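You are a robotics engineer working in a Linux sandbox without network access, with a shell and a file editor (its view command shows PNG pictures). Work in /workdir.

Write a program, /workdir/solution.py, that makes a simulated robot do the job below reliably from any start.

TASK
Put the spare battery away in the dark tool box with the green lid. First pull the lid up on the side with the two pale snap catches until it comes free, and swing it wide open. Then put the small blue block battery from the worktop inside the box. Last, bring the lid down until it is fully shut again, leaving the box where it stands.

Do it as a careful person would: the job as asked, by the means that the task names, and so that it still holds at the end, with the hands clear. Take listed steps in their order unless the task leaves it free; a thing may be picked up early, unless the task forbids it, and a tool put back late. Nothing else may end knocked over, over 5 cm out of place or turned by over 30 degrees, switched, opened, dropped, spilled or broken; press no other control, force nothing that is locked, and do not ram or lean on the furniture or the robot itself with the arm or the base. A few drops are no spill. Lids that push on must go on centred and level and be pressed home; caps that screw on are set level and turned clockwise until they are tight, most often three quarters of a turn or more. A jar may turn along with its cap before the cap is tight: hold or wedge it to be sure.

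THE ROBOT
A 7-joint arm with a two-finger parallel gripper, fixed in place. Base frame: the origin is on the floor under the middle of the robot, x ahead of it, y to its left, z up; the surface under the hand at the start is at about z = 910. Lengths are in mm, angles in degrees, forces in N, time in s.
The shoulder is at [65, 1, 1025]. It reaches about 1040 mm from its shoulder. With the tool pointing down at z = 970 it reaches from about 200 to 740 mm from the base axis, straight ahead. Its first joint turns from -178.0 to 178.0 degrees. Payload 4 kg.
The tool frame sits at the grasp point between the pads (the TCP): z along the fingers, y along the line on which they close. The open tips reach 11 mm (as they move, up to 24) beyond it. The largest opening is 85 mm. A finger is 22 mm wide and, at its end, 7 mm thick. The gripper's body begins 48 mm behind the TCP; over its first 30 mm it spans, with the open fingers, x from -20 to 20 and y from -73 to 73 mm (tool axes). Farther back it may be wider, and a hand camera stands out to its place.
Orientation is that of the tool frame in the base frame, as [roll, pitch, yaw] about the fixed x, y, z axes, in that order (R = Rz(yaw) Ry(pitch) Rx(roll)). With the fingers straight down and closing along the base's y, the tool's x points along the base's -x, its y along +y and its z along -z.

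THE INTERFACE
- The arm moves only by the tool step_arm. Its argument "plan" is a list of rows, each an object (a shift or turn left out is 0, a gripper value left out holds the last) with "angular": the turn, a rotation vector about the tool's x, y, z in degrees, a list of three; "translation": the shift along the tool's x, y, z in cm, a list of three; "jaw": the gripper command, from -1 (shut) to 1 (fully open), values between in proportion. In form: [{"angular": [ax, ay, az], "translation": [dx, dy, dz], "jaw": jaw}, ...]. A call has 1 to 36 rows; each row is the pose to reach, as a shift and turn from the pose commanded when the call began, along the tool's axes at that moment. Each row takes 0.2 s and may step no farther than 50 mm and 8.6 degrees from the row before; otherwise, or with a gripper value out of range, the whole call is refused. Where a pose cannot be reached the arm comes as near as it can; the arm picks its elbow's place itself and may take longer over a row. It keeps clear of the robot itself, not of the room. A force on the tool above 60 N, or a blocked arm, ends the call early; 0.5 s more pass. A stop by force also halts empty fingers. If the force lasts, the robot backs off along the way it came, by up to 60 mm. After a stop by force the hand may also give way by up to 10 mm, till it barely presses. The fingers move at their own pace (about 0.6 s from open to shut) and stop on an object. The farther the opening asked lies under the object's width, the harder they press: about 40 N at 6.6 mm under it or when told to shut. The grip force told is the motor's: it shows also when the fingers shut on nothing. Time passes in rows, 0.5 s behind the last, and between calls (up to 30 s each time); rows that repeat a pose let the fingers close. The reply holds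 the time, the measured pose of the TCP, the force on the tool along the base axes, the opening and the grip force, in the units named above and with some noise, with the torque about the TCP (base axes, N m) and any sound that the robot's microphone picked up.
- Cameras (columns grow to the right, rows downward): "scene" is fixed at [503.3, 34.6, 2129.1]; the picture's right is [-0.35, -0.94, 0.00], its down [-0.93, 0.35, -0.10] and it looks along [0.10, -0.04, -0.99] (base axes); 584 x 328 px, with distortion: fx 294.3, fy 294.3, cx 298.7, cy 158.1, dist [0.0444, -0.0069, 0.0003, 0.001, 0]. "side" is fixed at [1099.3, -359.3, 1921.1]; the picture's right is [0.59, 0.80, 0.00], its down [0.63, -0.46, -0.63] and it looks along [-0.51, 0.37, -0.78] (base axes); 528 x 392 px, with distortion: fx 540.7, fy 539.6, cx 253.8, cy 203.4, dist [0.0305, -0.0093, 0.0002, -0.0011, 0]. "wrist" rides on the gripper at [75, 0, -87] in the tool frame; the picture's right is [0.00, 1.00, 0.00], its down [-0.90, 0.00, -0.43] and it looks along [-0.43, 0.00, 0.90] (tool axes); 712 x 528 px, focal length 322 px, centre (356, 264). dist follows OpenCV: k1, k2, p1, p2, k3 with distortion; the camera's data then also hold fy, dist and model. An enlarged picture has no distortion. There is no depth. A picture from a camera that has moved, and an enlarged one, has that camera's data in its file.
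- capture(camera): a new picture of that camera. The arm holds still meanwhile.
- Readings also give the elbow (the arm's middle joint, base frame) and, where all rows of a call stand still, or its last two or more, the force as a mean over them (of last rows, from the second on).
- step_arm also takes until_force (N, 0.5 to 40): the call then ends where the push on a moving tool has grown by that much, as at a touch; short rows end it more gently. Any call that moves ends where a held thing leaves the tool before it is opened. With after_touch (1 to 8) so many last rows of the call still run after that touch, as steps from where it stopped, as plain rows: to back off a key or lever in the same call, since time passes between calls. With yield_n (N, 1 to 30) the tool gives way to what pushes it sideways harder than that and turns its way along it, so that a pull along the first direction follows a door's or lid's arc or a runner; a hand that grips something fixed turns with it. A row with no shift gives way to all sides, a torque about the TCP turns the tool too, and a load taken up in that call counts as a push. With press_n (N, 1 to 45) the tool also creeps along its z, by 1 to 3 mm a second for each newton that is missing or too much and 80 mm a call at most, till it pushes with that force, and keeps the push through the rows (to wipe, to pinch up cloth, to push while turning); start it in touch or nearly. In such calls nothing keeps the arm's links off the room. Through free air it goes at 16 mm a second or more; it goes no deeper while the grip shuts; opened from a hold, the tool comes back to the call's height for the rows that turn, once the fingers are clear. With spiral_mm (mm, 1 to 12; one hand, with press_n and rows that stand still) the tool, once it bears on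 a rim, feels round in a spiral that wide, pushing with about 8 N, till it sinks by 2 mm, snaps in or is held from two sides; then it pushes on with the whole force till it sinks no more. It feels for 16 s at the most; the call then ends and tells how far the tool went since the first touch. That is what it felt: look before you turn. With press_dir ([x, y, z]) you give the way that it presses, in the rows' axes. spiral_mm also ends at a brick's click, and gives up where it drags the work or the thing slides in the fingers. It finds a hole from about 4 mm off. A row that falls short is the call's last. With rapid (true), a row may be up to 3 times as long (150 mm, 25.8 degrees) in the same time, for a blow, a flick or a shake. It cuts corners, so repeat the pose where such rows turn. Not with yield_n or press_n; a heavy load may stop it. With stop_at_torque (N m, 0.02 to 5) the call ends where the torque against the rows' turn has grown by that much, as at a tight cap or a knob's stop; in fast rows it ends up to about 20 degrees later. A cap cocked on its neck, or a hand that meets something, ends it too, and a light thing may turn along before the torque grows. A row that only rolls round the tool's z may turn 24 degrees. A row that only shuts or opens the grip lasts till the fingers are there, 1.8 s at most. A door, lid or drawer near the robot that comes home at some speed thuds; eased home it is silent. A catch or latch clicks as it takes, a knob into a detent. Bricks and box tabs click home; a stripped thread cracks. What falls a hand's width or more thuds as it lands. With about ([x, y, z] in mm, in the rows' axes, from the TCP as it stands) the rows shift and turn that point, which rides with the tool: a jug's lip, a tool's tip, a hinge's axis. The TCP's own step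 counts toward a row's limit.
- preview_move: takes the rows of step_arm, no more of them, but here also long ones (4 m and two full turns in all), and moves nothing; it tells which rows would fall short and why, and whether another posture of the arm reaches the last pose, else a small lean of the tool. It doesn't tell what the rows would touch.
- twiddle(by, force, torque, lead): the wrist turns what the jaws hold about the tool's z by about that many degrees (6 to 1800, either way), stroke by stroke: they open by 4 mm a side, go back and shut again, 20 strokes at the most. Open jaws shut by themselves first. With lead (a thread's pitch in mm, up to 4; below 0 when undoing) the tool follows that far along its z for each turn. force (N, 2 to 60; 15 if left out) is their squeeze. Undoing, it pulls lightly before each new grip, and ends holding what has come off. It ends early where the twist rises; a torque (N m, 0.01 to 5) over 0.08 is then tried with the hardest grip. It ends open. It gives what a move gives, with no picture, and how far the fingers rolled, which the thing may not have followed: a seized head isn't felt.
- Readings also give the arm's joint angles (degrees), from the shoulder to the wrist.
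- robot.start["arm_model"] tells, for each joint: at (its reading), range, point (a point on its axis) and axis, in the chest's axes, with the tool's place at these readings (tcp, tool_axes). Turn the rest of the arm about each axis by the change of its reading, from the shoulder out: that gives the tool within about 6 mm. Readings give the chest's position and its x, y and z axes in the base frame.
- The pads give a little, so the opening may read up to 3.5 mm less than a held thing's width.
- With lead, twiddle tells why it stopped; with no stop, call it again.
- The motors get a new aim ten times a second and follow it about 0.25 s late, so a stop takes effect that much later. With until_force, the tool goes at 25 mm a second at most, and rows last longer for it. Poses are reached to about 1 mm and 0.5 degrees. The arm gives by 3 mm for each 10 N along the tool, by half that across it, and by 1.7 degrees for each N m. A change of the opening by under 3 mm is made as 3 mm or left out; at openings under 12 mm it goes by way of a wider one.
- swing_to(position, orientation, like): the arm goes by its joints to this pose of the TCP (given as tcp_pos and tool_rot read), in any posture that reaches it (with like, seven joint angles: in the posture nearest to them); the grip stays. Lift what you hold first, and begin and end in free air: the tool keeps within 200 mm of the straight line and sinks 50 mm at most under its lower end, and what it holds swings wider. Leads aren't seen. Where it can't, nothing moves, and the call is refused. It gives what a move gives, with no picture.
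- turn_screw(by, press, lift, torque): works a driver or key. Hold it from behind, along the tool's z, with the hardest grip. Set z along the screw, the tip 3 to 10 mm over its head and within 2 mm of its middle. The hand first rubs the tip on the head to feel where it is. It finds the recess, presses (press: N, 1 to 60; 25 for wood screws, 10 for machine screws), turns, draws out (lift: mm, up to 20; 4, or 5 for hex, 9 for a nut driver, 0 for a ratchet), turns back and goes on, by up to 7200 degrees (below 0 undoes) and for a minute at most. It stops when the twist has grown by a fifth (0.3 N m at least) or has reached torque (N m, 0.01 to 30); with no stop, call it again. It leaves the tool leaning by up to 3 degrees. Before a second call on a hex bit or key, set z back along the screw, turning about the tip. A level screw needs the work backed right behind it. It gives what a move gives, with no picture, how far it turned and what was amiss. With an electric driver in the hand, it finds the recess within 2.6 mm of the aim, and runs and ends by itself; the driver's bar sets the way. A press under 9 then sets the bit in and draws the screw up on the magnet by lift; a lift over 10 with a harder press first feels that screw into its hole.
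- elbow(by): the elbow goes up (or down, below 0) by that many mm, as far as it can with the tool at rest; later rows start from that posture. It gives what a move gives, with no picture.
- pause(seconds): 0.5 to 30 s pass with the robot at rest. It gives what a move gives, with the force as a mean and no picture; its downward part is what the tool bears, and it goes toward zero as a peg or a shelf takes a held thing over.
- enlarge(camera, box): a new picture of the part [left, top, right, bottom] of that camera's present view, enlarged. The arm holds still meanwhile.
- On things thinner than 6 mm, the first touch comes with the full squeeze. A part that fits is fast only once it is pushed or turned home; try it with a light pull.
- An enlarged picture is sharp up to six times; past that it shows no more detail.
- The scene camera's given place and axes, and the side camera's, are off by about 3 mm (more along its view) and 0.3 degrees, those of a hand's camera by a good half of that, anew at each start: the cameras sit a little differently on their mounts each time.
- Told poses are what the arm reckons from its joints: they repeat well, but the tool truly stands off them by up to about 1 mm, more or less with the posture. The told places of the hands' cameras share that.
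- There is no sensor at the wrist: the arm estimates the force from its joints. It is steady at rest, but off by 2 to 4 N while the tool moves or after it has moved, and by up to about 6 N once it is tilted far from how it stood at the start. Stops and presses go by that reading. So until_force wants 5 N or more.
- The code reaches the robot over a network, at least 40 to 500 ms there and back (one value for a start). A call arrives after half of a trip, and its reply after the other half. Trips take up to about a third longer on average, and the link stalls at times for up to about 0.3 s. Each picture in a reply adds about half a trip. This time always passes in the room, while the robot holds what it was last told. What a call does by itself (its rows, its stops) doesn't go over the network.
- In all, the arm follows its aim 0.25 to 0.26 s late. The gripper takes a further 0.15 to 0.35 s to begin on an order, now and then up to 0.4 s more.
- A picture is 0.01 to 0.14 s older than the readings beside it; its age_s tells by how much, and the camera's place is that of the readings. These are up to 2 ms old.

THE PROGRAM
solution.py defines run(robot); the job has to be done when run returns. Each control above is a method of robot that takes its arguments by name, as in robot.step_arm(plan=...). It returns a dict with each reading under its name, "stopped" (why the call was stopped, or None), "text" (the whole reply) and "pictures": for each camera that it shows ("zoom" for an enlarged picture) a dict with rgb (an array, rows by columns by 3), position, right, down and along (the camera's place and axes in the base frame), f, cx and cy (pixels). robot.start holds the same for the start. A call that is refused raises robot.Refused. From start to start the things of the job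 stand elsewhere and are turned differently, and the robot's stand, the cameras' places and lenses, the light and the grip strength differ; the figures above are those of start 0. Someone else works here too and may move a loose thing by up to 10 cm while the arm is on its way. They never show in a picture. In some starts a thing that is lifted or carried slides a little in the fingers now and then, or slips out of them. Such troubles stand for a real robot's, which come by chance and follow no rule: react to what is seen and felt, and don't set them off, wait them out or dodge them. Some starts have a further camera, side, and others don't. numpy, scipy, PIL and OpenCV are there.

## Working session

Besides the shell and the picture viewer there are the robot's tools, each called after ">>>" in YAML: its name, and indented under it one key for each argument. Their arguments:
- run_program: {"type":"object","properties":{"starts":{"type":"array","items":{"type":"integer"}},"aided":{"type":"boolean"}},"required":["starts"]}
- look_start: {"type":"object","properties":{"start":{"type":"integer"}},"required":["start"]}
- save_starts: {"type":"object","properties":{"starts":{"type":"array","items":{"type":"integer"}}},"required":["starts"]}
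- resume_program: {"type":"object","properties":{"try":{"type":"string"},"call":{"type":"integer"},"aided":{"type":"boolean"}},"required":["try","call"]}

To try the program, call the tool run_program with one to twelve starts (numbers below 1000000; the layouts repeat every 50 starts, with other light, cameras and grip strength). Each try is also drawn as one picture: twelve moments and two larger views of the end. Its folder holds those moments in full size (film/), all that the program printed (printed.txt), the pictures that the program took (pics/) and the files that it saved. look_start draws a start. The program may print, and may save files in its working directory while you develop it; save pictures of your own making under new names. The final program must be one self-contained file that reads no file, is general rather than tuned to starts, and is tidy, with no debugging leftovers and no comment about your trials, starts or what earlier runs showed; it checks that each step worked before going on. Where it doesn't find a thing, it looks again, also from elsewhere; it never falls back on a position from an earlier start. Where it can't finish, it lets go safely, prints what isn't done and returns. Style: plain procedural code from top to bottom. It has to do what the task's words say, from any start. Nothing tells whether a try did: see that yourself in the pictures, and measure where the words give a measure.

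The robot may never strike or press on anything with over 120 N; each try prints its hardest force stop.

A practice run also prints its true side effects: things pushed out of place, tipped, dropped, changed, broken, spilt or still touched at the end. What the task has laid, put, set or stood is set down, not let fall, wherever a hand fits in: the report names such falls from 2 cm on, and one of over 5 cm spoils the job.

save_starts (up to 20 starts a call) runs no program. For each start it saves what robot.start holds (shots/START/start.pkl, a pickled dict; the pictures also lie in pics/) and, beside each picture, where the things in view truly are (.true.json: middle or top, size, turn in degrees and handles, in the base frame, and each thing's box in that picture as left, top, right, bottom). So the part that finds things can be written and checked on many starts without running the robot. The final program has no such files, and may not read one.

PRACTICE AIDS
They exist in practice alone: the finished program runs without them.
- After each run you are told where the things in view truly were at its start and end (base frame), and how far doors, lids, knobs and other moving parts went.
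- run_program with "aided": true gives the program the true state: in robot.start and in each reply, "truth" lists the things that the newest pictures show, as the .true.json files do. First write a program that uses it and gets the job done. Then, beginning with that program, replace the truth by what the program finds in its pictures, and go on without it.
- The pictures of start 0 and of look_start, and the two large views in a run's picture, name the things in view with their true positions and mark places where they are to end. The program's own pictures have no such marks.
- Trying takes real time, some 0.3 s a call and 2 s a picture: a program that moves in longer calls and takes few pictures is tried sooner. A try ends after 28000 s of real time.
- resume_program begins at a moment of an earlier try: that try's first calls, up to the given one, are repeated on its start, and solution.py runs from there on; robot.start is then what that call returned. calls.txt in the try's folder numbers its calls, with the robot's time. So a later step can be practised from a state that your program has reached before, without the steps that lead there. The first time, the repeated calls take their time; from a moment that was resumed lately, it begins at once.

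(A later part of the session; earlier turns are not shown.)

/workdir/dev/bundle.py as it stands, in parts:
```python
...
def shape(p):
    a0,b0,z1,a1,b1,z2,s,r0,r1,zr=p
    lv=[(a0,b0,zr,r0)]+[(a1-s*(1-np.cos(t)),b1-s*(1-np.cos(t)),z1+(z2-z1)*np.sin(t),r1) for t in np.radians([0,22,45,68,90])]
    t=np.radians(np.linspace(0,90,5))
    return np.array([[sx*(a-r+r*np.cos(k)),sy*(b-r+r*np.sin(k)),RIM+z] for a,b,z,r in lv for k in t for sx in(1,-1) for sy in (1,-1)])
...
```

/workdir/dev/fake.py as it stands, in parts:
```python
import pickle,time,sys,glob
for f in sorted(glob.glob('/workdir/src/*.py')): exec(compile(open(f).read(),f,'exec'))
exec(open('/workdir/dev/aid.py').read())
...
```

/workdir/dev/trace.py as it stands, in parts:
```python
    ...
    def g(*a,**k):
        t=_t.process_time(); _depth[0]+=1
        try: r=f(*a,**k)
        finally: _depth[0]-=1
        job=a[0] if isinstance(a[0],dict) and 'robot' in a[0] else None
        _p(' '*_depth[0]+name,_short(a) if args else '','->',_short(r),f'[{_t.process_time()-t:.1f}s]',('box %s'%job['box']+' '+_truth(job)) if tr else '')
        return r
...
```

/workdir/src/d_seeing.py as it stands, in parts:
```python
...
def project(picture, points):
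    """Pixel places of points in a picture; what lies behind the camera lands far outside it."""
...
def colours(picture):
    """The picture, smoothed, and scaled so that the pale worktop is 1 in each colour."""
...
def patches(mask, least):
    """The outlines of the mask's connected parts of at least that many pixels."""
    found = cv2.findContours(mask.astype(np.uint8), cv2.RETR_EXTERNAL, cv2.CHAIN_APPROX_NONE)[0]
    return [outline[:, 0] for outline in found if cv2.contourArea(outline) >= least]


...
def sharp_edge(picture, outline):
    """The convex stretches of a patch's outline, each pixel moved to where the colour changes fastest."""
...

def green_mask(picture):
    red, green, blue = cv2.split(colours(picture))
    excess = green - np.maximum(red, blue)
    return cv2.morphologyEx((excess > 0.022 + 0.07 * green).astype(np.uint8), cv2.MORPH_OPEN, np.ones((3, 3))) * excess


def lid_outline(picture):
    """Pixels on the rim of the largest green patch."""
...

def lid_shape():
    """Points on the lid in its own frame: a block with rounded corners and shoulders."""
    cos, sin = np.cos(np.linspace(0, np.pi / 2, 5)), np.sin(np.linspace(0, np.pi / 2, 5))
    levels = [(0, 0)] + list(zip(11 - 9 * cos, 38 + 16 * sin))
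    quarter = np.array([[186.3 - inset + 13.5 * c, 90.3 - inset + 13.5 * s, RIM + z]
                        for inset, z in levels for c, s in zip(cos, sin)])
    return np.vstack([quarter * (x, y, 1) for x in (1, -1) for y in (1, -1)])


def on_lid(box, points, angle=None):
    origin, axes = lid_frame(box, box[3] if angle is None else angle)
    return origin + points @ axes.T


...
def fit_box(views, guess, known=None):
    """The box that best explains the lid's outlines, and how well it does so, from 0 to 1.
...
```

```bash
cd /workdir; cat dev/data.py dev/show.py dev/mont.py; ls runs | tail -5; ls runs/019_start0; grep -v '^ *\. t' runs/019_start0/trace.txt | cut -c1-220
```

```text
exec(open('/workdir/dev/fake.py').read())
D={}
for f in sorted(glob.glob('/workdir/runs/01[456]_*/out.pkl')):
    i=int(f.split('start')[1].split('/')[0]); D[i]={e['tag']:e for e in pickle.load(open(f,'rb'))}
D=dict(sorted(D.items()))
def TB(i): return tbox(list(Ls[i]['th'].values()))
def TR(i):
    b=TB(i); return np.array(ROLLS[min(ROLLS,key=lambda k:np.hypot(*(b[:2]-k)))],float)
def sheet(tiles,cols,out='/workdir/dev/t.png'):
    tiles=list(tiles)
    while len(tiles)%cols: tiles.append(tiles[0]*0)
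    cv2.imwrite(out,np.vstack([np.hstack(tiles[k:k+cols]) for k in range(0,len(tiles),cols)]))
def bgr(pic,label=''):
    im=np.array(pic['rgb'])[...,::-1].copy(); cv2.putText(im,str(label),(5,20),0,0.7,(0,255,255),2); return im
exec(open('/workdir/dev/data.py').read())
tag,key=sys.argv[1:3]; lo,hi=map(int,sys.argv[3:5]); s=float(sys.argv[5])
sheet([cv2.resize(bgr(D[i][tag][key],i)[:int(sys.argv[7]) if len(sys.argv)>7 else 999],None,fx=s,fy=s,interpolation=cv2.INTER_AREA) for i in range(lo,hi) if tag in D[i]],int(sys.argv[6]))
import sys,glob
from PIL import Image, ImageDraw
def mont(files,out,cols=3,w=560):
    ims=[Image.open(f).convert('RGB') for f in files]
    ims=[i.resize((w,int(i.size[1]*w/i.size[0]))) for i in ims]
    h=max(i.size[1] for i in ims)
    im=Image.new('RGB',(w*cols,h*((len(ims)+cols-1)//cols)))
    for j,a in enumerate(ims):
        ImageDraw.Draw(a).text((4,4),files[j].split('/')[-1],fill=(255,255,0)); im.paste(a,((j%cols)*w,(j//cols)*h))
    im.save(out)
if __name__=='__main__':
    mont(sys.argv[3:],'/workdir/dev/t.png',int(sys.argv[1]),int(sys.argv[2]))
016_start28
016_start29
017_start7
018_start7
019_start0
calls.txt
film
film.png
out.pkl
pics
printed.txt
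solution.py
trace.txt
travel True 5 calls [ 426.6  -37.2 1447.6] [ -6. -12.   0.  58.   0.  86.   0.]
picture 0 wrist
picture 1 scene
see_roll ((<pic> <pic>)) -> [ 678. -456.] [0.2s] 
see_shut_box ((<pic> <pic>)) -> [780.2 -91.5 167.1   0. ] [0.1s] 
 travel True 3 calls [ 593.5   14.6 1343.6] [ 13.  17. -10.  43.  34.  95.  75.]
 picture 2 wrist
 see_box (<pic> [780.2 -91.5 167.1   0. ]) -> [783.1 -93.4 167.2   0. ] [0.1s] 
 catch_votes (<pic> [783.1 -93.4 167.2   0. ]) -> 0 [0.0s] 
 travel True 4 calls [ 564.5 -266.4 1294.3] [-53.  32.  -3.  35. -47. 103. 108.]
 picture 3 wrist
 see_box (<pic> [783.1 -93.4 167.2   0. ]) -> [781.8 -93.5 167.    0. ] [0.1s] 
 catch_votes (<pic> [781.8 -93.5 167.    0. ]) -> 2.0 [0.0s] 
find_catches  -> True [0.3s] box [781.8 -93.5 167.    0. ] TRUE lid -0.0 box [784.0, -90.0, 971.0] -13.0 bat [[487.0, 197.0, 918.0], 100.0, 0]
 picture 4 scene
 travel True 3 calls [ 546.6  173.2 1061.7] [  7.  34. -20.  58.   7.  93. 134.]
 picture 5 wrist
 see_battery ( <pic>) -> {foot=[489.1 194.3 910. ] yaw=99.3 size=[45.5 26.  17. ]} [0.1s] 
find_battery  -> ([489.  194.5 920. ] {foot=[489.1 194.3 910. ] yaw=99.3 size=[45.5 26.  17. ]} <pic>) [0.3s] box [781.8 -93.5 167.    0. ] TRUE lid -0.0 box [784.0, -90.0, 971.0] -13.0 bat [[487.0, 197.0, 918.0], 100.0,
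plan_picking ( {foot=[489.1 194.3 910. ] yaw=99.3 size=[45.5 26.  17. ]} <pic> <14>) -> (54.0 {height=17.0 width=26.0 open=44.0 pitch=15 bearing=279.3} [  29.9   29.6  -10.1   74.9   18.1   83.8 -122.9]) [1.6s] 
  plan_swing ( 0.0 103.0) -> (19.0 (-50, 0, -1, -6) [ -39.5   53.6    5.9   84.7 -108.1   80.3   48.9]) [0.3s] 
 plan_lid ( 103.0) -> ((-50, 0, -1, -6) [ -39.5   53.6    5.9   84.7 -108.1   80.3   48.9] 103.0) [0.3s] 
  travel True 14 calls [ 738.3 -232.1 1040. ] [ -39.   54.    6.   85. -108.   80.   49.]
  picture 6 scene
  box_has_moved (<pic> [781.8 -93.5 167.    0. ]) -> False [0.0s] 
  hand_angle ( (-50, 0, -1, -6)) -> 103.0 [0.0s] 
 swing_lid  -> True [4.7s] box [782.5 -90.6 167.  103. ] TRUE lid 105.0 box [780.0, -89.0, 971.0] -12.0 bat [[487.0, 197.0, 918.0], 100.0, 0]
  picture 7 scene
  box_has_moved (<pic> [782.5 -90.6 167.  103. ]) -> True [0.0s] 
  see_box (<pic> [782.5 -90.6 167.  103. ]) -> [782.3 -91.3 167.1 105. ] [0.0s] 
  travel True 5 calls [ 566.8  -87.1 1392.3] [-11.  17.  41.  41. -59. 104.  62.]
  picture 8 wrist
  see_box (<pic> [782.3 -91.3 167.1 105. ]) -> [775.6 -93.2 167.1 104.8] [0.1s] 
 check_box  -> True [0.2s] box [775.6 -93.2 167.1 104.8] TRUE lid 105.0 box [780.0, -89.0, 971.0] -12.0 bat [[487.0, 197.0, 918.0], 100.0, 0]
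open_lid  -> True [5.2s] box [775.6 -93.2 167.1 104.8] TRUE lid 105.0 box [780.0, -89.0, 971.0] -12.0 bat [[487.0, 197.0, 918.0], 100.0, 0]
 picture 9 scene
 travel True 4 calls [ 463.6  132.7 1063.4] [ 31.  13.  22.  90. -13.  74.  61.]
 picture 10 wrist
 see_battery ( <pic>) -> {foot=[485.8 193.1 910. ] yaw=99.3 size=[45.5 26.  17. ]} [0.1s] 
find_battery  -> ([485.7 193.7 920. ] {foot=[485.8 193.1 910. ] yaw=99.3 size=[45.5 26.  17. ]} <pic>) [0.3s] box [775.6 -93.2 167.1 104.8] TRUE lid 105.0 box [780.0, -89.0, 971.0] -12.0 bat [[487.0, 197.0, 918.0], 100.0
plan_picking ( {foot=[485.8 193.1 910. ] yaw=99.3 size=[45.5 26.  17. ]} <pic> <14>) -> (54.6 {height=17.0 width=26.0 open=44.0 pitch=15 bearing=279.3} [  39.4   28.6    5.7   76.1   11.    82.  -117.1]) [1.6s] 
plan_picking ( {foot=[485.8 193.1 910. ] yaw=99.3 size=[45.5 26.  17. ]} <pic> <14>) -> (54.5 {height=17.0 width=26.0 open=44.0 pitch=15 bearing=279.3} [  32.7   28.9   -5.4   75.8   15.9   83.  -121.3]) [1.6s] 
 travel True 3 calls [ 481.6  218.9 1015.9] [  33.   29.   -5.   76.   16.   83. -121.]
 picture 11 wrist
 see_battery ( <pic>) -> {foot=[487.  197.5 910. ] yaw=99.8 size=[45.5 26.  17. ]} [0.1s] 
pick_up  -> False [0.2s] box [775.6 -93.2 167.1 104.8] TRUE lid 105.0 box [780.0, -89.0, 971.0] -12.0 bat [[490.0, 285.0, 918.0], 97.0, 0]
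 picture 12 scene
 travel True 1 calls [ 495.6  249.8 1077.4] [  31.   29.   -1.   63.    4.   91. -135.]
 picture 13 wrist
 see_battery ( <pic>) -> None [0.1s] 
 travel True 2 calls [ 428.1  306.5 1064.8] [ 31.  22. -20.  77.  15.  79. -70.]
 picture 14 wrist
 see_battery ( <pic>) -> {foot=[487.4 283.6 910. ] yaw=-82.7 size=[45.5 26.  17. ]} [0.1s] 
find_battery  -> ([487.6 283.  920. ] {foot=[487.4 283.6 910. ] yaw=-82.7 size=[45.5 26.  17. ]} <pic>) [0.5s] box [775.6 -93.2 167.1 104.8] TRUE lid 105.0 box [780.0, -89.0, 971.0] -12.0 bat [[490.0, 285.0, 918.0], 97.0
plan_picking ( {foot=[487.4 283.6 910. ] yaw=-82.7 size=[45.5 26.  17. ]} <pic> <14>) -> (53.9 {height=17.0 width=26.0 open=44.0 pitch=15 bearing=-82.7} [  41.9   37.7   -2.4   60.2   13.4   91.2 -127.4]) [1.8s] 
plan_picking ( {foot=[487.4 283.6 910. ] yaw=-82.7 size=[45.5 26.  17. ]} <pic> <14>) -> (54.0 {height=17.0 width=26.0 open=44.0 pitch=15 bearing=-82.7} [  41.3   37.8   -3.8   60.2   14.2   91.3 -127.9]) [1.8s] 
 travel True 2 calls [ 484.1  309.4 1015.9] [  41.   38.   -4.   60.   14.   91. -128.]
 picture 15 wrist
 see_battery ( <pic>) -> {foot=[490.  284.5 910. ] yaw=97.4 size=[45.5 26.  17. ]} [0.1s] 
pick_up  -> True [0.2s] box [775.6 -93.2 167.1 104.8] TRUE lid 105.0 box [780.0, -89.0, 971.0] -12.0 bat [[487.0, 304.0, 996.0], 98.0, 0]
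travel True 6 calls [ 651.9  -64.8 1097.6] [-6. 29. -1. 61.  2. 76. -8.]
lower_and_release  -> None [0.0s] box [775.6 -93.2 167.1 104.8] TRUE lid 105.0 box [780.0, -89.0, 971.0] -12.0 bat [[698.0, -76.0, 922.0], 167.0, 0]
 picture 16 scene
 travel True 1 calls [ 636.4  -58.4 1063.2] [-5. 33.  1. 58.  1. 82. -9.]
 picture 17 wrist
 see_battery ( <pic>) -> {foot=[696.7 -75.8 910. ] yaw=-12.9 size=[45.5 26.  17. ]} [0.1s] 
find_battery  -> ([697.7 -76.  920. ] {foot=[696.7 -75.8 910. ] yaw=-12.9 size=[45.5 26.  17. ]} <pic>) [0.2s] box [775.6 -93.2 167.1 104.8] TRUE lid 105.0 box [780.0, -89.0, 971.0] -12.0 bat [[698.0, -76.0, 922.0], 167.
  plan_swing ( 104.8 -0.7) -> (19.0 (-50, 0, -1, -6) [ 20.   38.5   2.9  30.3  32.6  72.2 -23.3]) [0.2s] 
 plan_lid ( -0.7) -> ((-50, 0, -1, -6) [ 20.   38.5   2.9  30.3  32.6  72.2 -23.3] -0.7) [0.2s] 
  travel True 4 calls [ 803.9   80.8 1275. ] [ 20.  39.   3.  30.  33.  72. -23.]
  picture 18 scene
  box_has_moved (<pic> [775.6 -93.2 167.1 104.8]) -> True [0.0s] 
 swing_lid  -> False [0.1s] box [775.6 -93.2 167.1 104.8] TRUE lid 105.0 box [780.0, -89.0, 971.0] -12.0 bat [[698.0, -76.0, 922.0], 167.0, 0]
  picture 19 scene
  box_has_moved (<pic> [775.6 -93.2 167.1 104.8]) -> True [0.0s] 
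  see_box (<pic> [775.6 -93.2 167.1 104.8]) -> [775.9 -92.9 167.  104.8] [0.0s] 
  travel True 5 calls [ 619.4 -128.3 1317.8] [-46.  28. -20.  42. -39.  92.  79.]
  picture 20 wrist
  see_box (<pic> [775.9 -92.9 167.  104.8]) -> None [0.1s] 
  picture 21 scene
  box_has_moved (<pic> [775.9 -92.9 167.  104.8]) -> True [0.0s] 
  see_box (<pic> [775.9 -92.9 167.  104.8]) -> [776.2 -93.1 167.  105. ] [0.0s] 
  travel True 3 calls [ 568.5   47.1 1391. ] [-12.   9. -29.  46.  15.  86.  38.]
  picture 22 wrist
  see_box (<pic> [776.2 -93.1 167.  105. ]) -> [776.5 -93.5 167.4 105. ] [0.0s] 
 check_box  -> True [0.5s] box [776.5 -93.5 167.4 105. ] TRUE lid 105.0 box [780.0, -89.0, 971.0] -12.0 bat [[698.0, -76.0, 922.0], 167.0, 0]
  plan_swing ( 105.0 -0.7) -> (19.0 (-50, 0, -1, -6) [ 18.6  38.6  -2.1  30.4  36.6  72.7 -24. ]) [0.2s] 
 plan_lid ( -0.7) -> ((-50, 0, -1, -6) [ 18.6  38.6  -2.1  30.4  36.6  72.7 -24. ] -0.7) [0.2s] 
  travel True 3 calls [ 804.1   81.5 1274.7] [ 19.  39.  -2.  30.  37.  73. -24.]
  picture 23 scene
  box_has_moved (<pic> [776.5 -93.5 167.4 105. ]) -> True [0.0s] 
 swing_lid  -> False [0.0s] box [776.5 -93.5 167.4 105. ] TRUE lid 105.0 box [780.0, -89.0, 971.0] -12.0 bat [[698.0, -76.0, 922.0], 167.0, 0]
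  picture 24 scene
  box_has_moved (<pic> [776.5 -93.5 167.4 105. ]) -> True [0.0s] 
  see_box (<pic> [776.5 -93.5 167.4 105. ]) -> [776.8 -93.2 167.3 105. ] [0.1s] 
  travel True 3 calls [ 575.9   21.6 1407.4] [  -9.   10.   -6.   41.  -11.   88. -103.]
  picture 25 wrist
  see_box (<pic> [776.8 -93.2 167.3 105. ]) -> [776.  -87.3 167.   98.2] [0.1s] 
 check_box  -> True [0.2s] box [776.  -87.3 167.   98.2] TRUE lid 105.0 box [780.0, -89.0, 971.0] -12.0 bat [[698.0, -76.0, 922.0], 167.0, 0]
  plan_swing ( 98.2 -0.7) -> (19.0 (-50, 0, -1, -6) [ 14.2  34.3  -2.6  36.1  30.6  67.9 -25.7]) [0.4s] 
 plan_lid ( -0.7) -> ((-50, 0, -1, -6) [ 14.2  34.3  -2.6  36.1  30.6  67.9 -25.7] -0.7) [0.4s] 
  travel True 3 calls [ 798.2   59.4 1281.4] [ 14.  34.  -3.  36.  31.  68. -26.]
  picture 26 scene
  box_has_moved (<pic> [776.  -87.3 167.   98.2]) -> True [0.0s] 
 swing_lid  -> False [0.0s] box [776.  -87.3 167.   98.2] TRUE lid 105.0 box [780.0, -89.0, 971.0] -12.0 bat [[698.0, -76.0, 922.0], 167.0, 0]
  picture 27 scene
  box_has_moved (<pic> [776.  -87.3 167.   98.2]) -> True [0.0s] 
  see_box (<pic> [776.  -87.3 167.   98.2]) -> None [0.1s] 
  travel True 3 calls [ 492.9  -37.3 1455.6] [-16.   4.  11.  40. -32.  99. -59.]
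  picture 28 wrist
  see_box (<pic> [776.  -87.3 167.   98.2]) -> None [0.1s] 
  picture 29 scene
  box_has_moved (<pic> [776.  -87.3 167.   98.2]) -> True [0.0s] 
  see_box (<pic> [776.  -87.3 167.   98.2]) -> [776.1 -89.5 167.  104.6] [0.1s] 
  travel True 2 calls [ 579.9   -6.3 1395.9] [-11.  12.  -2.  39. -14.  91.  58.]
  picture 30 wrist
  see_box (<pic> [776.1 -89.5 167.  104.6]) -> [776.2 -93.9 167.2 105. ] [0.1s] 
 check_box  -> True [0.4s] box [776.2 -93.9 167.2 105. ] TRUE lid 105.0 box [780.0, -89.0, 971.0] -12.0 bat [[698.0, -76.0, 922.0], 167.0, 0]
  plan_swing ( 105.0 -0.7) -> (19.0 (-50, 0, -1, -6) [ 20.4  38.5   4.5  30.4  31.2  71.9 -22.7]) [0.2s] 
 plan_lid ( -0.7) -> ((-50, 0, -1, -6) [ 20.4  38.5   4.5  30.4  31.2  71.9 -22.7] -0.7) [0.2s] 
  travel True 5 calls [ 804.3   80.9 1274.7] [ 20.  39.   5.  30.  31.  72. -23.]
  picture 31 scene
  box_has_moved (<pic> [776.2 -93.9 167.2 105. ]) -> True [0.0s] 
 swing_lid  -> False [0.1s] box [776.2 -93.9 167.2 105. ] TRUE lid 105.0 box [780.0, -89.0, 971.0] -12.0 bat [[698.0, -76.0, 922.0], 167.0, 0]
  picture 32 scene
  box_has_moved (<pic> [776.2 -93.9 167.2 105. ]) -> True [0.0s] 
  see_box (<pic> [776.2 -93.9 167.2 105. ]) -> [776.5 -93.5 167.2 105. ] [0.1s] 
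  travel True 6 calls [ 629.5 -106.2 1320.6] [-15.  28.  42.  42. -70. 104.  83.]
  picture 33 wrist
  see_box (<pic> [776.5 -93.5 167.2 105. ]) -> None [0.1s] 
  picture 34 scene
  box_has_moved (<pic> [776.5 -93.5 167.2 105. ]) -> True [0.0s] 
  see_box (<pic> [776.5 -93.5 167.2 105. ]) -> [776.9 -93.6 167.2 105. ] [0.1s] 
  travel True 3 calls [ 595.6    0.9 1388.3] [  0.  13.  11.  38. -15.  91.  76.]
  picture 35 wrist
  see_box (<pic> [776.9 -93.6 167.2 105. ]) -> [777.1 -93.9 167.3 105. ] [0.1s] 
 check_box  -> True [0.6s] box [777.1 -93.9 167.3 105. ] TRUE lid 105.0 box [780.0, -89.0, 971.0] -12.0 bat [[698.0, -76.0, 922.0], 167.0, 0]
  plan_swing ( 105.0 -0.7) -> (19.0 (-50, 0, -1, -6) [ 23.2  38.5  14.2  30.6  23.1  70.8 -20.4]) [0.3s] 
 plan_lid ( -0.7) -> ((-50, 0, -1, -6) [ 23.2  38.5  14.2  30.6  23.1  70.8 -20.4] -0.7) [0.3s] 
  travel True 5 calls [ 804.8   81.  1274.7] [ 23.  39.  14.  31.  23.  71. -20.]
  picture 36 scene
  box_has_moved (<pic> [777.1 -93.9 167.3 105. ]) -> True [0.0s] 
 swing_lid  -> False [0.1s] box [777.1 -93.9 167.3 105. ] TRUE lid 105.0 box [780.0, -89.0, 971.0] -12.0 bat [[698.0, -76.0, 922.0], 167.0, 0]
  picture 37 scene
  box_has_moved (<pic> [777.1 -93.9 167.3 105. ]) -> True [0.0s] 
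  see_box (<pic> [777.1 -93.9 167.3 105. ]) -> [777.3 -93.6 167.3 104.7] [0.1s] 
  travel True 6 calls [ 572.4 -109.6 1370.3] [-33.  18.   7.  43. -48.  98.  63.]
  picture 38 wrist
  see_box (<pic> [777.3 -93.6 167.3 104.7]) -> [777.1 -93.5 167.3 104.8] [0.1s] 
 check_box  -> True [0.3s] box [777.1 -93.5 167.3 104.8] TRUE lid 105.0 box [780.0, -89.0, 971.0] -12.0 bat [[698.0, -76.0, 922.0], 167.0, 0]
  plan_swing ( 104.8 -0.7) -> (19.0 (-50, 0, -1, -6) [ 21.9  38.5  10.2  30.4  26.2  71.3 -21.4]) [0.3s] 
 plan_lid ( -0.7) -> ((-50, 0, -1, -6) [ 21.9  38.5  10.2  30.4  26.2  71.3 -21.4] -0.7) [0.3s] 
  travel True 6 calls [ 804.9   80.4 1275. ] [ 22.  38.  10.  30.  26.  71. -21.]
  picture 39 scene
  box_has_moved (<pic> [777.1 -93.5 167.3 104.8]) -> True [0.0s] 
 swing_lid  -> False [0.1s] box [777.1 -93.5 167.3 104.8] TRUE lid 105.0 box [780.0, -89.0, 971.0] -12.0 bat [[698.0, -76.0, 922.0], 167.0, 0]
  picture 40 scene
  box_has_moved (<pic> [777.1 -93.5 167.3 104.8]) -> True [0.0s] 
  see_box (<pic> [777.1 -93.5 167.3 104.8]) -> [777.3 -93.1 167.2 104.7] [0.1s] 
  travel True 5 calls [ 608.4 -107.9 1353.9] [-40.  24. -14.  37. -36.  95.  91.]
  picture 41 wrist
  see_box (<pic> [777.3 -93.1 167.2 104.7]) -> [776.1 -93.2 167.   94. ] [0.1s] 
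 check_box  -> True [0.3s] box [776.1 -93.2 167.   94. ] TRUE lid 105.0 box [780.0, -89.0, 971.0] -12.0 bat [[698.0, -76.0, 922.0], 167.0, 0]
  plan_swing ( 94.0 -0.7) -> (19.5 (-45, 0, 1, -6) [ 22.7  39.7  50.8  26.2 156.5 -77.1  -8.6]) [0.2s] 
 plan_lid ( -0.7) -> ((-45, 0, 1, -6) [ 22.7  39.7  50.8  26.2 156.5 -77.1  -8.6] -0.7) [0.2s] 
  travel True 8 calls [ 796.2   35.1 1284.7] [ 23.  40.  51.  26. 157. -77.  -9.]
  picture 42 scene
  box_has_moved (<pic> [776.1 -93.2 167.   94. ]) -> True [0.0s] 
 swing_lid  -> False [0.1s] box [776.1 -93.2 167.   94. ] TRUE lid 105.0 box [780.0, -89.0, 971.0] -12.0 bat [[698.0, -76.0, 922.0], 167.0, 0]
  picture 43 scene
  box_has_moved (<pic> [776.1 -93.2 167.   94. ]) -> True [0.0s] 
  see_box (<pic> [776.1 -93.2 167.   94. ]) -> None [0.1s] 
  travel True 6 calls [ 589.1 -191.7 1298.8] [ -38.   31.   24.   48.  105. -108.  -97.]
  picture 44 wrist
  see_box (<pic> [776.1 -93.2 167.   94. ]) -> [782.8 -92.6 166.9  72.6] [0.1s] 
 check_box  -> True [0.3s] box [782.8 -92.6 166.9  72.6] TRUE lid 105.0 box [780.0, -89.0, 971.0] -12.0 bat [[698.0, -76.0, 922.0], 167.0, 0]
shut_lid  -> False [5.1s] box [782.8 -92.6 166.9  72.6] TRUE lid 105.0 box [780.0, -89.0, 971.0] -12.0 bat [[698.0, -76.0, 922.0], 167.0, 0]
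travel True 6 calls [ 426.6  -37.2 1447.6] [ -6. -12.   0.  58.   0.  86.   0.]
```

```bash
cd /workdir; cat dev/fake.py; cat > dev/vis.py <<'EOF'
# usage: vis.py RUN cols scale idx...   overlays the lid outline (red) and the model (yellow)
import sys,pickle,glob
exec(''.join(open(f).read() for f in sorted(glob.glob('/workdir/src/*.py'))))
L=pickle.load(open(sys.argv[1]+'/out.pkl','rb')); cols=int(sys.argv[2]); W=int(sys.argv[3]); tiles=[]
for i in map(int,sys.argv[4:]):
    e=L[i]; pic=e['pic']; im=np.array(pic['rgb'])[...,::-1].copy(); s=W/im.shape[1]
    im=cv2.resize(im,None,fx=s,fy=s,interpolation=cv2.INTER_CUBIC)
    if e['box'] is not None:
        h=cv2.convexHull(((project(pic,on_lid(e['box'],lid_shape()))+.5)*s).astype(np.int32)); cv2.polylines(im,[h],True,(0,255,255),1)
    for p in lid_outline(pic): cv2.circle(im,tuple(((p+.5)*s).astype(int)),1,(0,0,255),-1)
    cv2.putText(im,str(i),(5,20),0,0.7,(0,255,255),2)
    t=np.zeros((int(W*.75),W,3),np.uint8); t[:im.shape[0]]=im[:t.shape[0]]; tiles.append(t)
while len(tiles)%cols: tiles.append(tiles[0]*0)
cv2.imwrite('/workdir/dev/t.png',np.vstack([np.hstack(tiles[k:k+cols]) for k in range(0,len(tiles),cols)]))
EOF
python3 dev/vis.py runs/019_start0 3 640 7 18 8 20 22 25 28 41 44
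```

```text
import pickle,time,sys,glob
for f in sorted(glob.glob('/workdir/src/*.py')): exec(compile(open(f).read(),f,'exec'))
exec(open('/workdir/dev/aid.py').read())
Ls=pickle.load(open('/workdir/dev/layouts.pkl','rb'))
class Fake:
    class Refused(Exception): pass
    def __init__(s,i):
        s.start=pickle.load(open(f'/workdir/shots/{i}/start.pkl','rb')); s.start['truth']=list(Ls[i]['th'].values())
        s.arm=read_arm(s.start); s.q=np.array(s.start['joint angles']); s.w=85.; s.aim=measured(s.start); s.swings=0; s.len=0
    def reply(s,text=''):
        p,R,_,_=forward(s.arm,s.q[None])
        with warnings.catch_warnings():
            warnings.simplefilter('ignore'); e=Rotation.from_matrix(R[0]).as_euler('xyz',degrees=True)
        return {'tcp_pos':p[0].tolist(),'tool_rot':e.tolist(),'joint angles':s.q.tolist(),'width':s.w,'stopped':None,'text':text,'gripper_force':0,'wrist_force':[0,0,0],'ft_torque':[0,0,0]}
    def step_arm(s,plan,**kw):
        p0,R0=s.aim; text=''
        for row in plan:
            s.aim=p0+R0@np.array(row.get('translation',[0,0,0]))*10,R0@Rotation.from_rotvec(row.get('angular',[0,0,0]),degrees=True).as_matrix()
            q,ok=inverse(s.arm,s.aim,s.q[None],10); s.q=q[0]
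            if not ok[0]: text='out of reach'
            if 'jaw' in row: s.w=42.5*(1+row['jaw'])
        r=s.reply(text)
        if text: s.aim=measured(r)
        return r
    def swing_to(s,position,orientation,like):
        s.len+=np.abs(s.q-like)@JOINT_LEVERS; s.q=np.array(like); s.swings+=1; r=s.reply(); s.aim=measured(r); return r
    def pause(s,seconds): return s.reply()
    def capture(s,camera): return {'pictures':{camera:{}}}
```

View /workdir/dev/t.png

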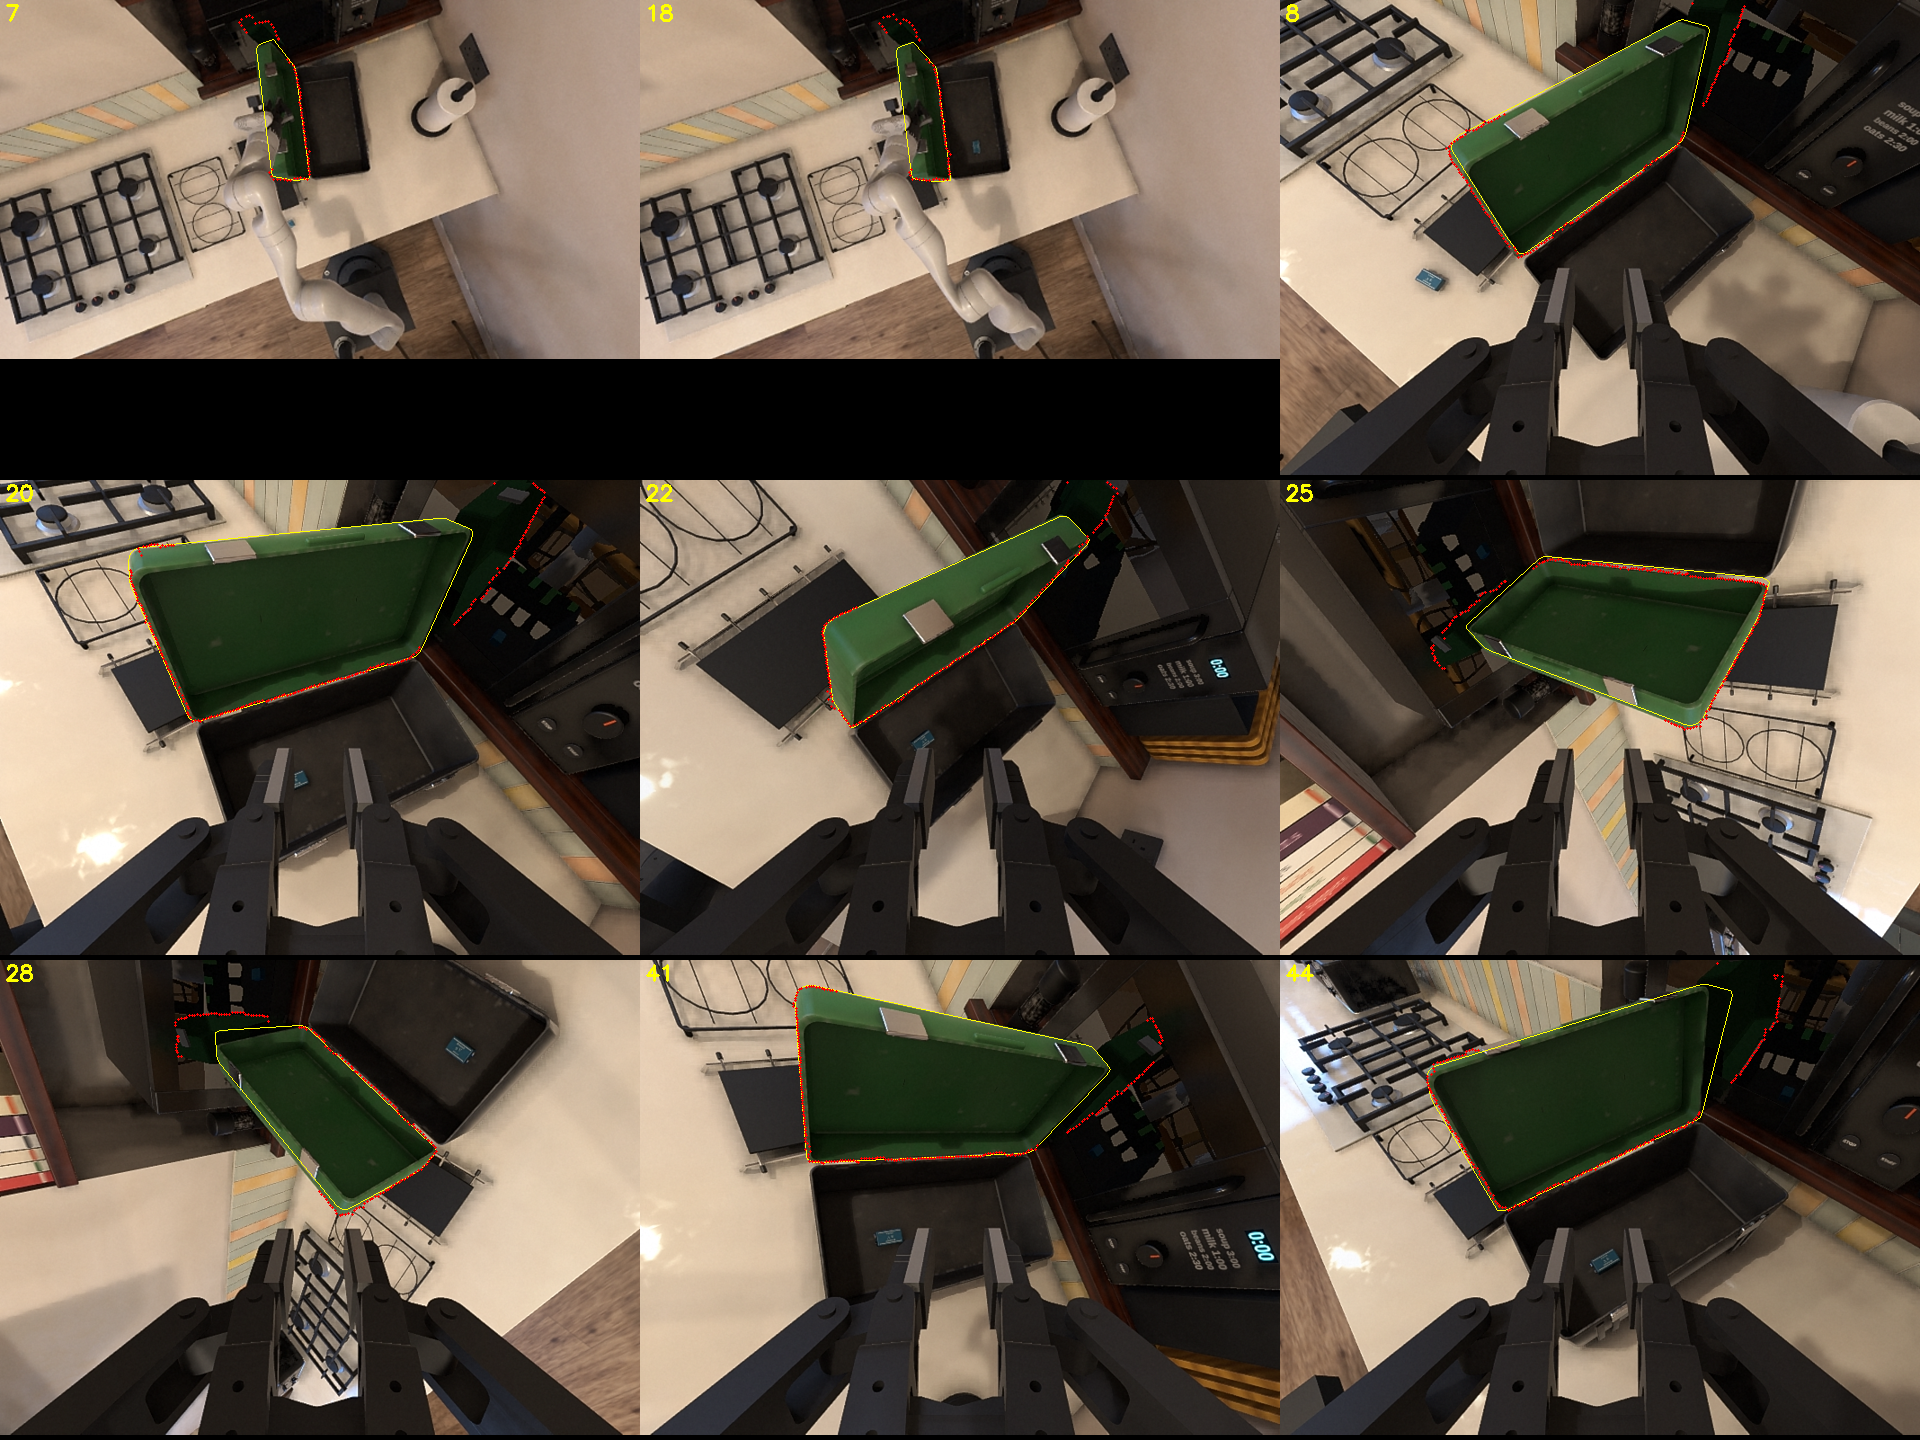

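```bash
cd /workdir; cat > dev/gr.py <<'EOF'
import sys,pickle,glob
exec(''.join(open(f).read() for f in sorted(glob.glob('/workdir/src/*.py'))))
L=pickle.load(open('runs/019_start0/out.pkl','rb')); tiles=[]
for i in (7,8,20,22,25,28,41,44,2):
    pic=L[i]['pic']; g=green_mask(pic)
    im=cv2.applyColorMap((g*1000).clip(0,255).astype(np.uint8),cv2.COLORMAP_JET); im=cv2.resize(im,(640,480)); tiles.append(im)
    print(i,np.quantile(g[g>0],[.05,.1,.25,.5,.75,.9]).round(3))
cv2.imwrite('/workdir/dev/t.png',np.vstack([np.hstack(tiles[k:k+3]) for k in range(0,9,3)])[::2,::2])
EOF
python3 dev/gr.py
```

```text
7 [0.038 0.044 0.067 0.083 0.104 0.133]
8 [0.045 0.064 0.085 0.103 0.12  0.155]
20 [0.034 0.053 0.072 0.09  0.101 0.115]
22 [0.044 0.063 0.083 0.136 0.175 0.189]
25 [0.056 0.069 0.089 0.105 0.118 0.144]
28 [0.04  0.062 0.085 0.104 0.117 0.141]
41 [0.05  0.062 0.081 0.096 0.11  0.14 ]
44 [0.034 0.04  0.067 0.086 0.096 0.107]
2 [0.049 0.057 0.078 0.127 0.153 0.175]
```

View /workdir/dev/t.png

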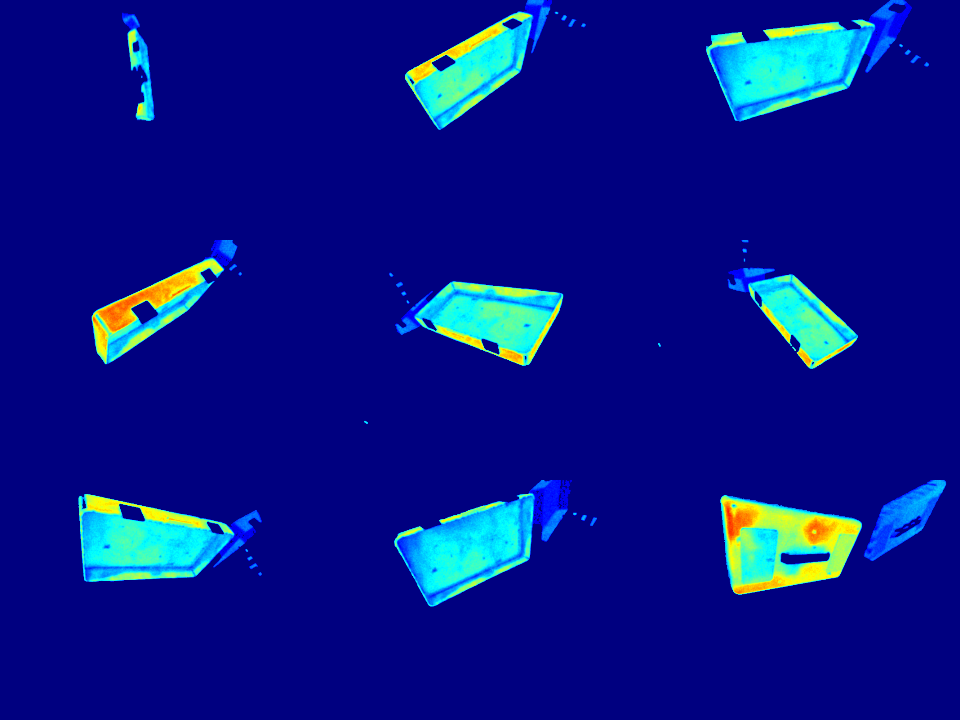

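```bash
cd /workdir; cat dev/ptest.py; cat dev/aid.py; python3 - <<'EOF'
import re
s=open('src/d_seeing.py').read()
old=s[s.index('def green_mask'):s.index('def lid_shape')]
new='''def lid_outline(picture, share):
    """Pixels on the rim of the largest green patch. Green under this share of the strongest is left out."""
    red, green, blue = cv2.split(colours(picture))
    excess = green - np.maximum(red, blue)
    mask = excess > 0.022 + 0.07 * green
    if mask.any():
        mask &= excess > share * np.quantile(excess[mask], 0.9)
    mask = cv2.morphologyEx(mask.astype(np.uint8), cv2.MORPH_OPEN, np.ones((3, 3)))
    outlines = patches(mask, 500)
    if not outlines:
        return np.zeros((0, 2))
    outline = max(outlines, key=lambda o: excess[cv2.fillPoly(np.zeros_like(mask), [o], 1) & mask > 0].sum())
    return sharp_edge(picture, outline)[::3]


'''
s=s.replace(old,new)
open('src/d_seeing.py','w').write(s)
EOF
cat > dev/gr.py <<'EOF'
import sys,pickle,glob
exec(''.join(open(f).read() for f in sorted(glob.glob('/workdir/src/*.py'))))
np.set_printoptions(precision=1,suppress=True,linewidth=200)
L=pickle.load(open('runs/019_start0/out.pkl','rb'))
known=np.array([782.5,-90.6,167,103])
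for i in (7,18,19,8,20,22,25,28,30,33,35,38,41,44):
    pic=L[i]['pic']; out=[]
    for share in (0,.3,.4,.5,.6,.7):
        o=lid_outline(pic,share)
        if len(o)<20: out.append('-'); continue
        b,s=fit_box([(pic,o)],known,known); out.append(f'{b} {s:.2f}')
    print(i,L[i]['camera'],*out)
EOF
python3 dev/gr.py
```

```text
exec(open('/workdir/dev/data.py').read())
np.set_printoptions(precision=1,suppress=True,linewidth=200)
def berr(b,t,mod=180):
    if b is None: return None
    return np.r_[(b-t)[:2]@box_frame(t)[1][:2,:2],(b[2]-t[2]+mod/2)%mod-mod/2,b[3]-t[3]].round(1)
for i in D:
    t0=time.time(); d=D[i]; t=TB(i); sv=[d['survey']['pic'],d['survey']['scene']]
    r=see_roll(sv); t1=time.time()
    b=see_shut_box(sv); t2=time.time()
    out=[i,'roll',None if r is None else r-TR(i),'box',berr(b,t)]
    for tag in('front','back'):
        f=see_box([d[tag]['pic']],t+[5,-4,1,0]); out+=[tag,berr(f,t),catch_votes(d[tag]['pic'],f)]
    t3=time.time()
    job={'roll':TR(i)}; tb=Ls[i]['th']['new battery']; 
    bt=see_battery(job,d['battery']['pic']); t4=time.time()
    out+=['bat',None if bt is None else (bt['foot']-[*tb['centre'][:2],910],round((bt['yaw']-tb['yaw']+90)%180-90),bt['size'][2])]
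    for p in sv:
        s=spot_battery(job,p)[0]; out+=[None if s is None else round(np.linalg.norm(s[:2]-tb['centre'][:2]))]
    print(*out)
ROLLS={(784, -90): (680, -460), (780, -86): (780, -460), (680, -106): (680, -410), (585, -70): (780, -410), (500, -240): (730, -460), (751, -143): (730, -460), (796, -158): (730, -510), (824, -146): (730, -460), (659, -225): (780, -460), (668, -155): (680, -460), (491, -167): (730, -460), (752, -150): (730, -410), (529, -40): (730, -410), (707, -200): (730, -510), (548, -117): (680, -460), (862, -151): (780, -460), (757, -95): (680, -410), (741, -114): (730, -410), (824, -171): (730, -460), (642, 23): (680, -410), (682, -122): (730, -460), (788, -61): (730, -460), (725, -208): (730, -460), (811, -94): (780, -410), (604, -221): (730, -510), (766, -160): (780, -460), (667, -150): (680, -410), (772, -107): (780, -510), (557, -175): (680, -460), (599, -173): (730, -460)}
import pickle
np.set_printoptions(precision=1,suppress=True,linewidth=200)
LOG=[]
def tbox(things):
    th={t['name']:t for t in things}
    H=np.array(th['tool box lid']['handles'][0]); piv=np.array(th['tool box lid']['pivot']); ax=np.array(th['tool box lid']['axis'])
    c=np.array(th['tool box']['centre']); n=c-piv
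    if abs(th['tool box lid']['now'])<1: n=H-piv
    yaw=np.degrees(np.arctan2(n[1],n[0]))-90
    return np.array([*c[:2],yaw,th['tool box lid']['now']])
def truth(job,tag=''):
    r=job['robot'].capture(camera='scene'); th={t['name']:t for t in r['truth']}
    rp=job['reply']
    print(tag,'lid',th.get('tool box lid',{}).get('now'),[th.get('tool box',{}).get(k) for k in ('centre','yaw','tilt')],'w',rp['width'],rp['gripper_force'],'F',rp['wrist_force'],'T',rp['ft_torque'],rp['stopped'] if 'stopped' in rp else '')
    return r['truth']
def new_job(robot):
    job=dict(robot=robot,arm=read_arm(robot.start),dice=np.random.default_rng(0),box=None,roll=None,load=None)
    note(job,robot.start); return job
def aid(job):
    T=job['robot'].start['truth']; th={t['name']:t for t in T}
    job['box']=tbox(T); job['roll']=np.array(ROLLS[min(ROLLS,key=lambda k:np.hypot(*(job['box'][:2]-k)))],float)
def rec(job,pic,tag):
    r=job['robot'].capture(camera='scene')
    LOG.append(dict(tag=tag,pic=pic,truth=r['truth'],pose=job['pose'],roll=job['roll'])); pickle.dump(LOG,open('out.pkl','wb'))
def lift(job):
    p,R=job['pose']
    return move(job,[(p+60*Z,turn(Y,-8)@R),(p+170*Z,turn(Y,-35)@R)],30)
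def lid_corners(box,angle):
    o,A=lid_frame(box,angle)
    return o+np.array(list(itertools.product((-200,200),(-104,104),(RIM,LID_TOP))))@A.T
7 scene [782.3 -91.3 167.  105.6] 0.63 [782.3 -91.3 167.  106.3] 0.67 [781.9 -91.2 167.1 105.6] 0.90 [782.  -91.1 167.1 105.5] 0.89 [782.5 -90.6 167.  100.1] 0.40 [782.3 -90.6 167.  105.2] 0.34
18 scene [782.2 -91.3 167.  105.2] 0.63 [782.2 -91.3 167.1 105.5] 0.65 [781.9 -91.2 167.1 105.6] 0.90 [781.9 -91.1 167.1 105.6] 0.89 [782.2 -90.4 167.1 105.3] 0.46 [782.4 -90.6 167.  105.2] 0.35
19 scene [782.2 -91.4 167.  105.6] 0.63 [781.9 -91.3 167.1 105.7] 0.91 [781.9 -91.2 167.1 105.5] 0.90 [782.  -91.2 167.1 105.5] 0.89 [782.3 -90.4 167.1 105.2] 0.46 [782.4 -90.6 167.  105.1] 0.34
8 wrist [775.5 -93.2 167.  104.8] 0.66 [776.9 -93.2 167.6 105.5] 0.90 [776.9 -93.  167.6 105.5] 0.89 [777.4 -92.2 167.7 105. ] 0.89 [786.  -48.6 167.5  86.1] 0.74 [782.3 -90.8 167.5 103.4] 0.49
20 wrist [781.6 -93.1 167.   87. ] 0.54 [778.2 -93.6 167.4 105.9] 0.84 [778.3 -93.6 167.5 105.8] 0.84 [778.3 -92.7 167.4 105.7] 0.82 [778.6 -92.4 167.4 105.6] 0.80 [806.5 -51.9 167.4  81.7] 0.55
22 wrist [776.8 -93.2 167.4 105.5] 0.77 [776.8 -92.8 167.5 105.3] 0.92 [776.9 -92.5 167.5 105.2] 0.94 [777.3 -91.  167.4 104.6] 0.83 [777.3 -91.  167.5 104.6] 0.82 [777.2 -91.  167.4 104.6] 0.80
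25 wrist [775.6 -87.4 166.9  98.4] 0.61 [778.5 -87.5 167.3 105.2] 0.89 [778.7 -87.2 167.4 105. ] 0.91 [778.8 -87.  167.4 104.9] 0.89 [778.7 -89.2 167.4 106.5] 0.69 [777.2 -90.  167.  106.2] 0.42
28 wrist [773.5 -89.3 166.9  89. ] 0.45 [776.9 -89.7 167.3 106. ] 0.88 [776.8 -89.4 167.3 105.9] 0.88 [776.7 -88.8 167.3 105.7] 0.89 [776.9 -90.2 167.3 106.6] 0.54 [775.8 -90.3 167.1 105.7] 0.34
30 wrist [776.5 -93.8 167.3 106. ] 0.83 [777.  -93.5 167.4 105.8] 0.92 [777.1 -93.  167.5 105.5] 0.92 [777.6 -90.9 167.5 104.6] 0.86 [777.5 -90.8 167.5 104.6] 0.83 [782.2 -90.8 167.5 104.2] 0.51
33 wrist [781.1 -93.5 167.   91.1] 0.55 [778.6 -94.4 167.7 105.6] 0.84 [778.8 -94.1 167.8 105.4] 0.83 [778.9 -92.3 167.5 103.5] 0.78 [788.3 -50.9 167.3  83.8] 0.74 [790.3 -43.5 167.5  81.4] 0.64
35 wrist [777.3 -93.8 167.4 105.6] 0.78 [777.6 -93.5 167.5 105.5] 0.93 [777.6 -93.4 167.5 105.5] 0.93 [778.2 -91.  167.5 104.5] 0.88 [778.2 -90.9 167.5 104.4] 0.90 [778.1 -91.1 167.5 104.5] 0.90
38 wrist [776.7 -92.6 167.1 103.9] 0.68 [778.2 -93.8 167.8 105.8] 0.87 [778.2 -93.6 167.8 105.6] 0.87 [778.7 -92.7 167.8 105.1] 0.84 [785.5 -50.1 167.4  85.2] 0.76 [ 815.7  -20.6  167.  -164.9] 0.40
41 wrist [775.8 -92.9 166.9  94. ] 0.60 [778.9 -94.  167.7 105.3] 0.90 [779.  -93.6 167.7 105.1] 0.88 [779.3 -93.  167.7 104.7] 0.86 [787.4 -50.3 167.4  85. ] 0.74 [815.2 -53.  167.   73.6] 0.33
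44 wrist [782.9 -91.8 166.9  72.3] 0.55 [778.8 -92.7 167.5 106.1] 0.81 [778.3 -92.5 167.3 106.3] 0.81 [778.3 -92.4 167.3 106.3] 0.81 [778.2 -92.2 167.3 106.2] 0.80 [800.2 -54.5 167.1 139.6] 0.53
```

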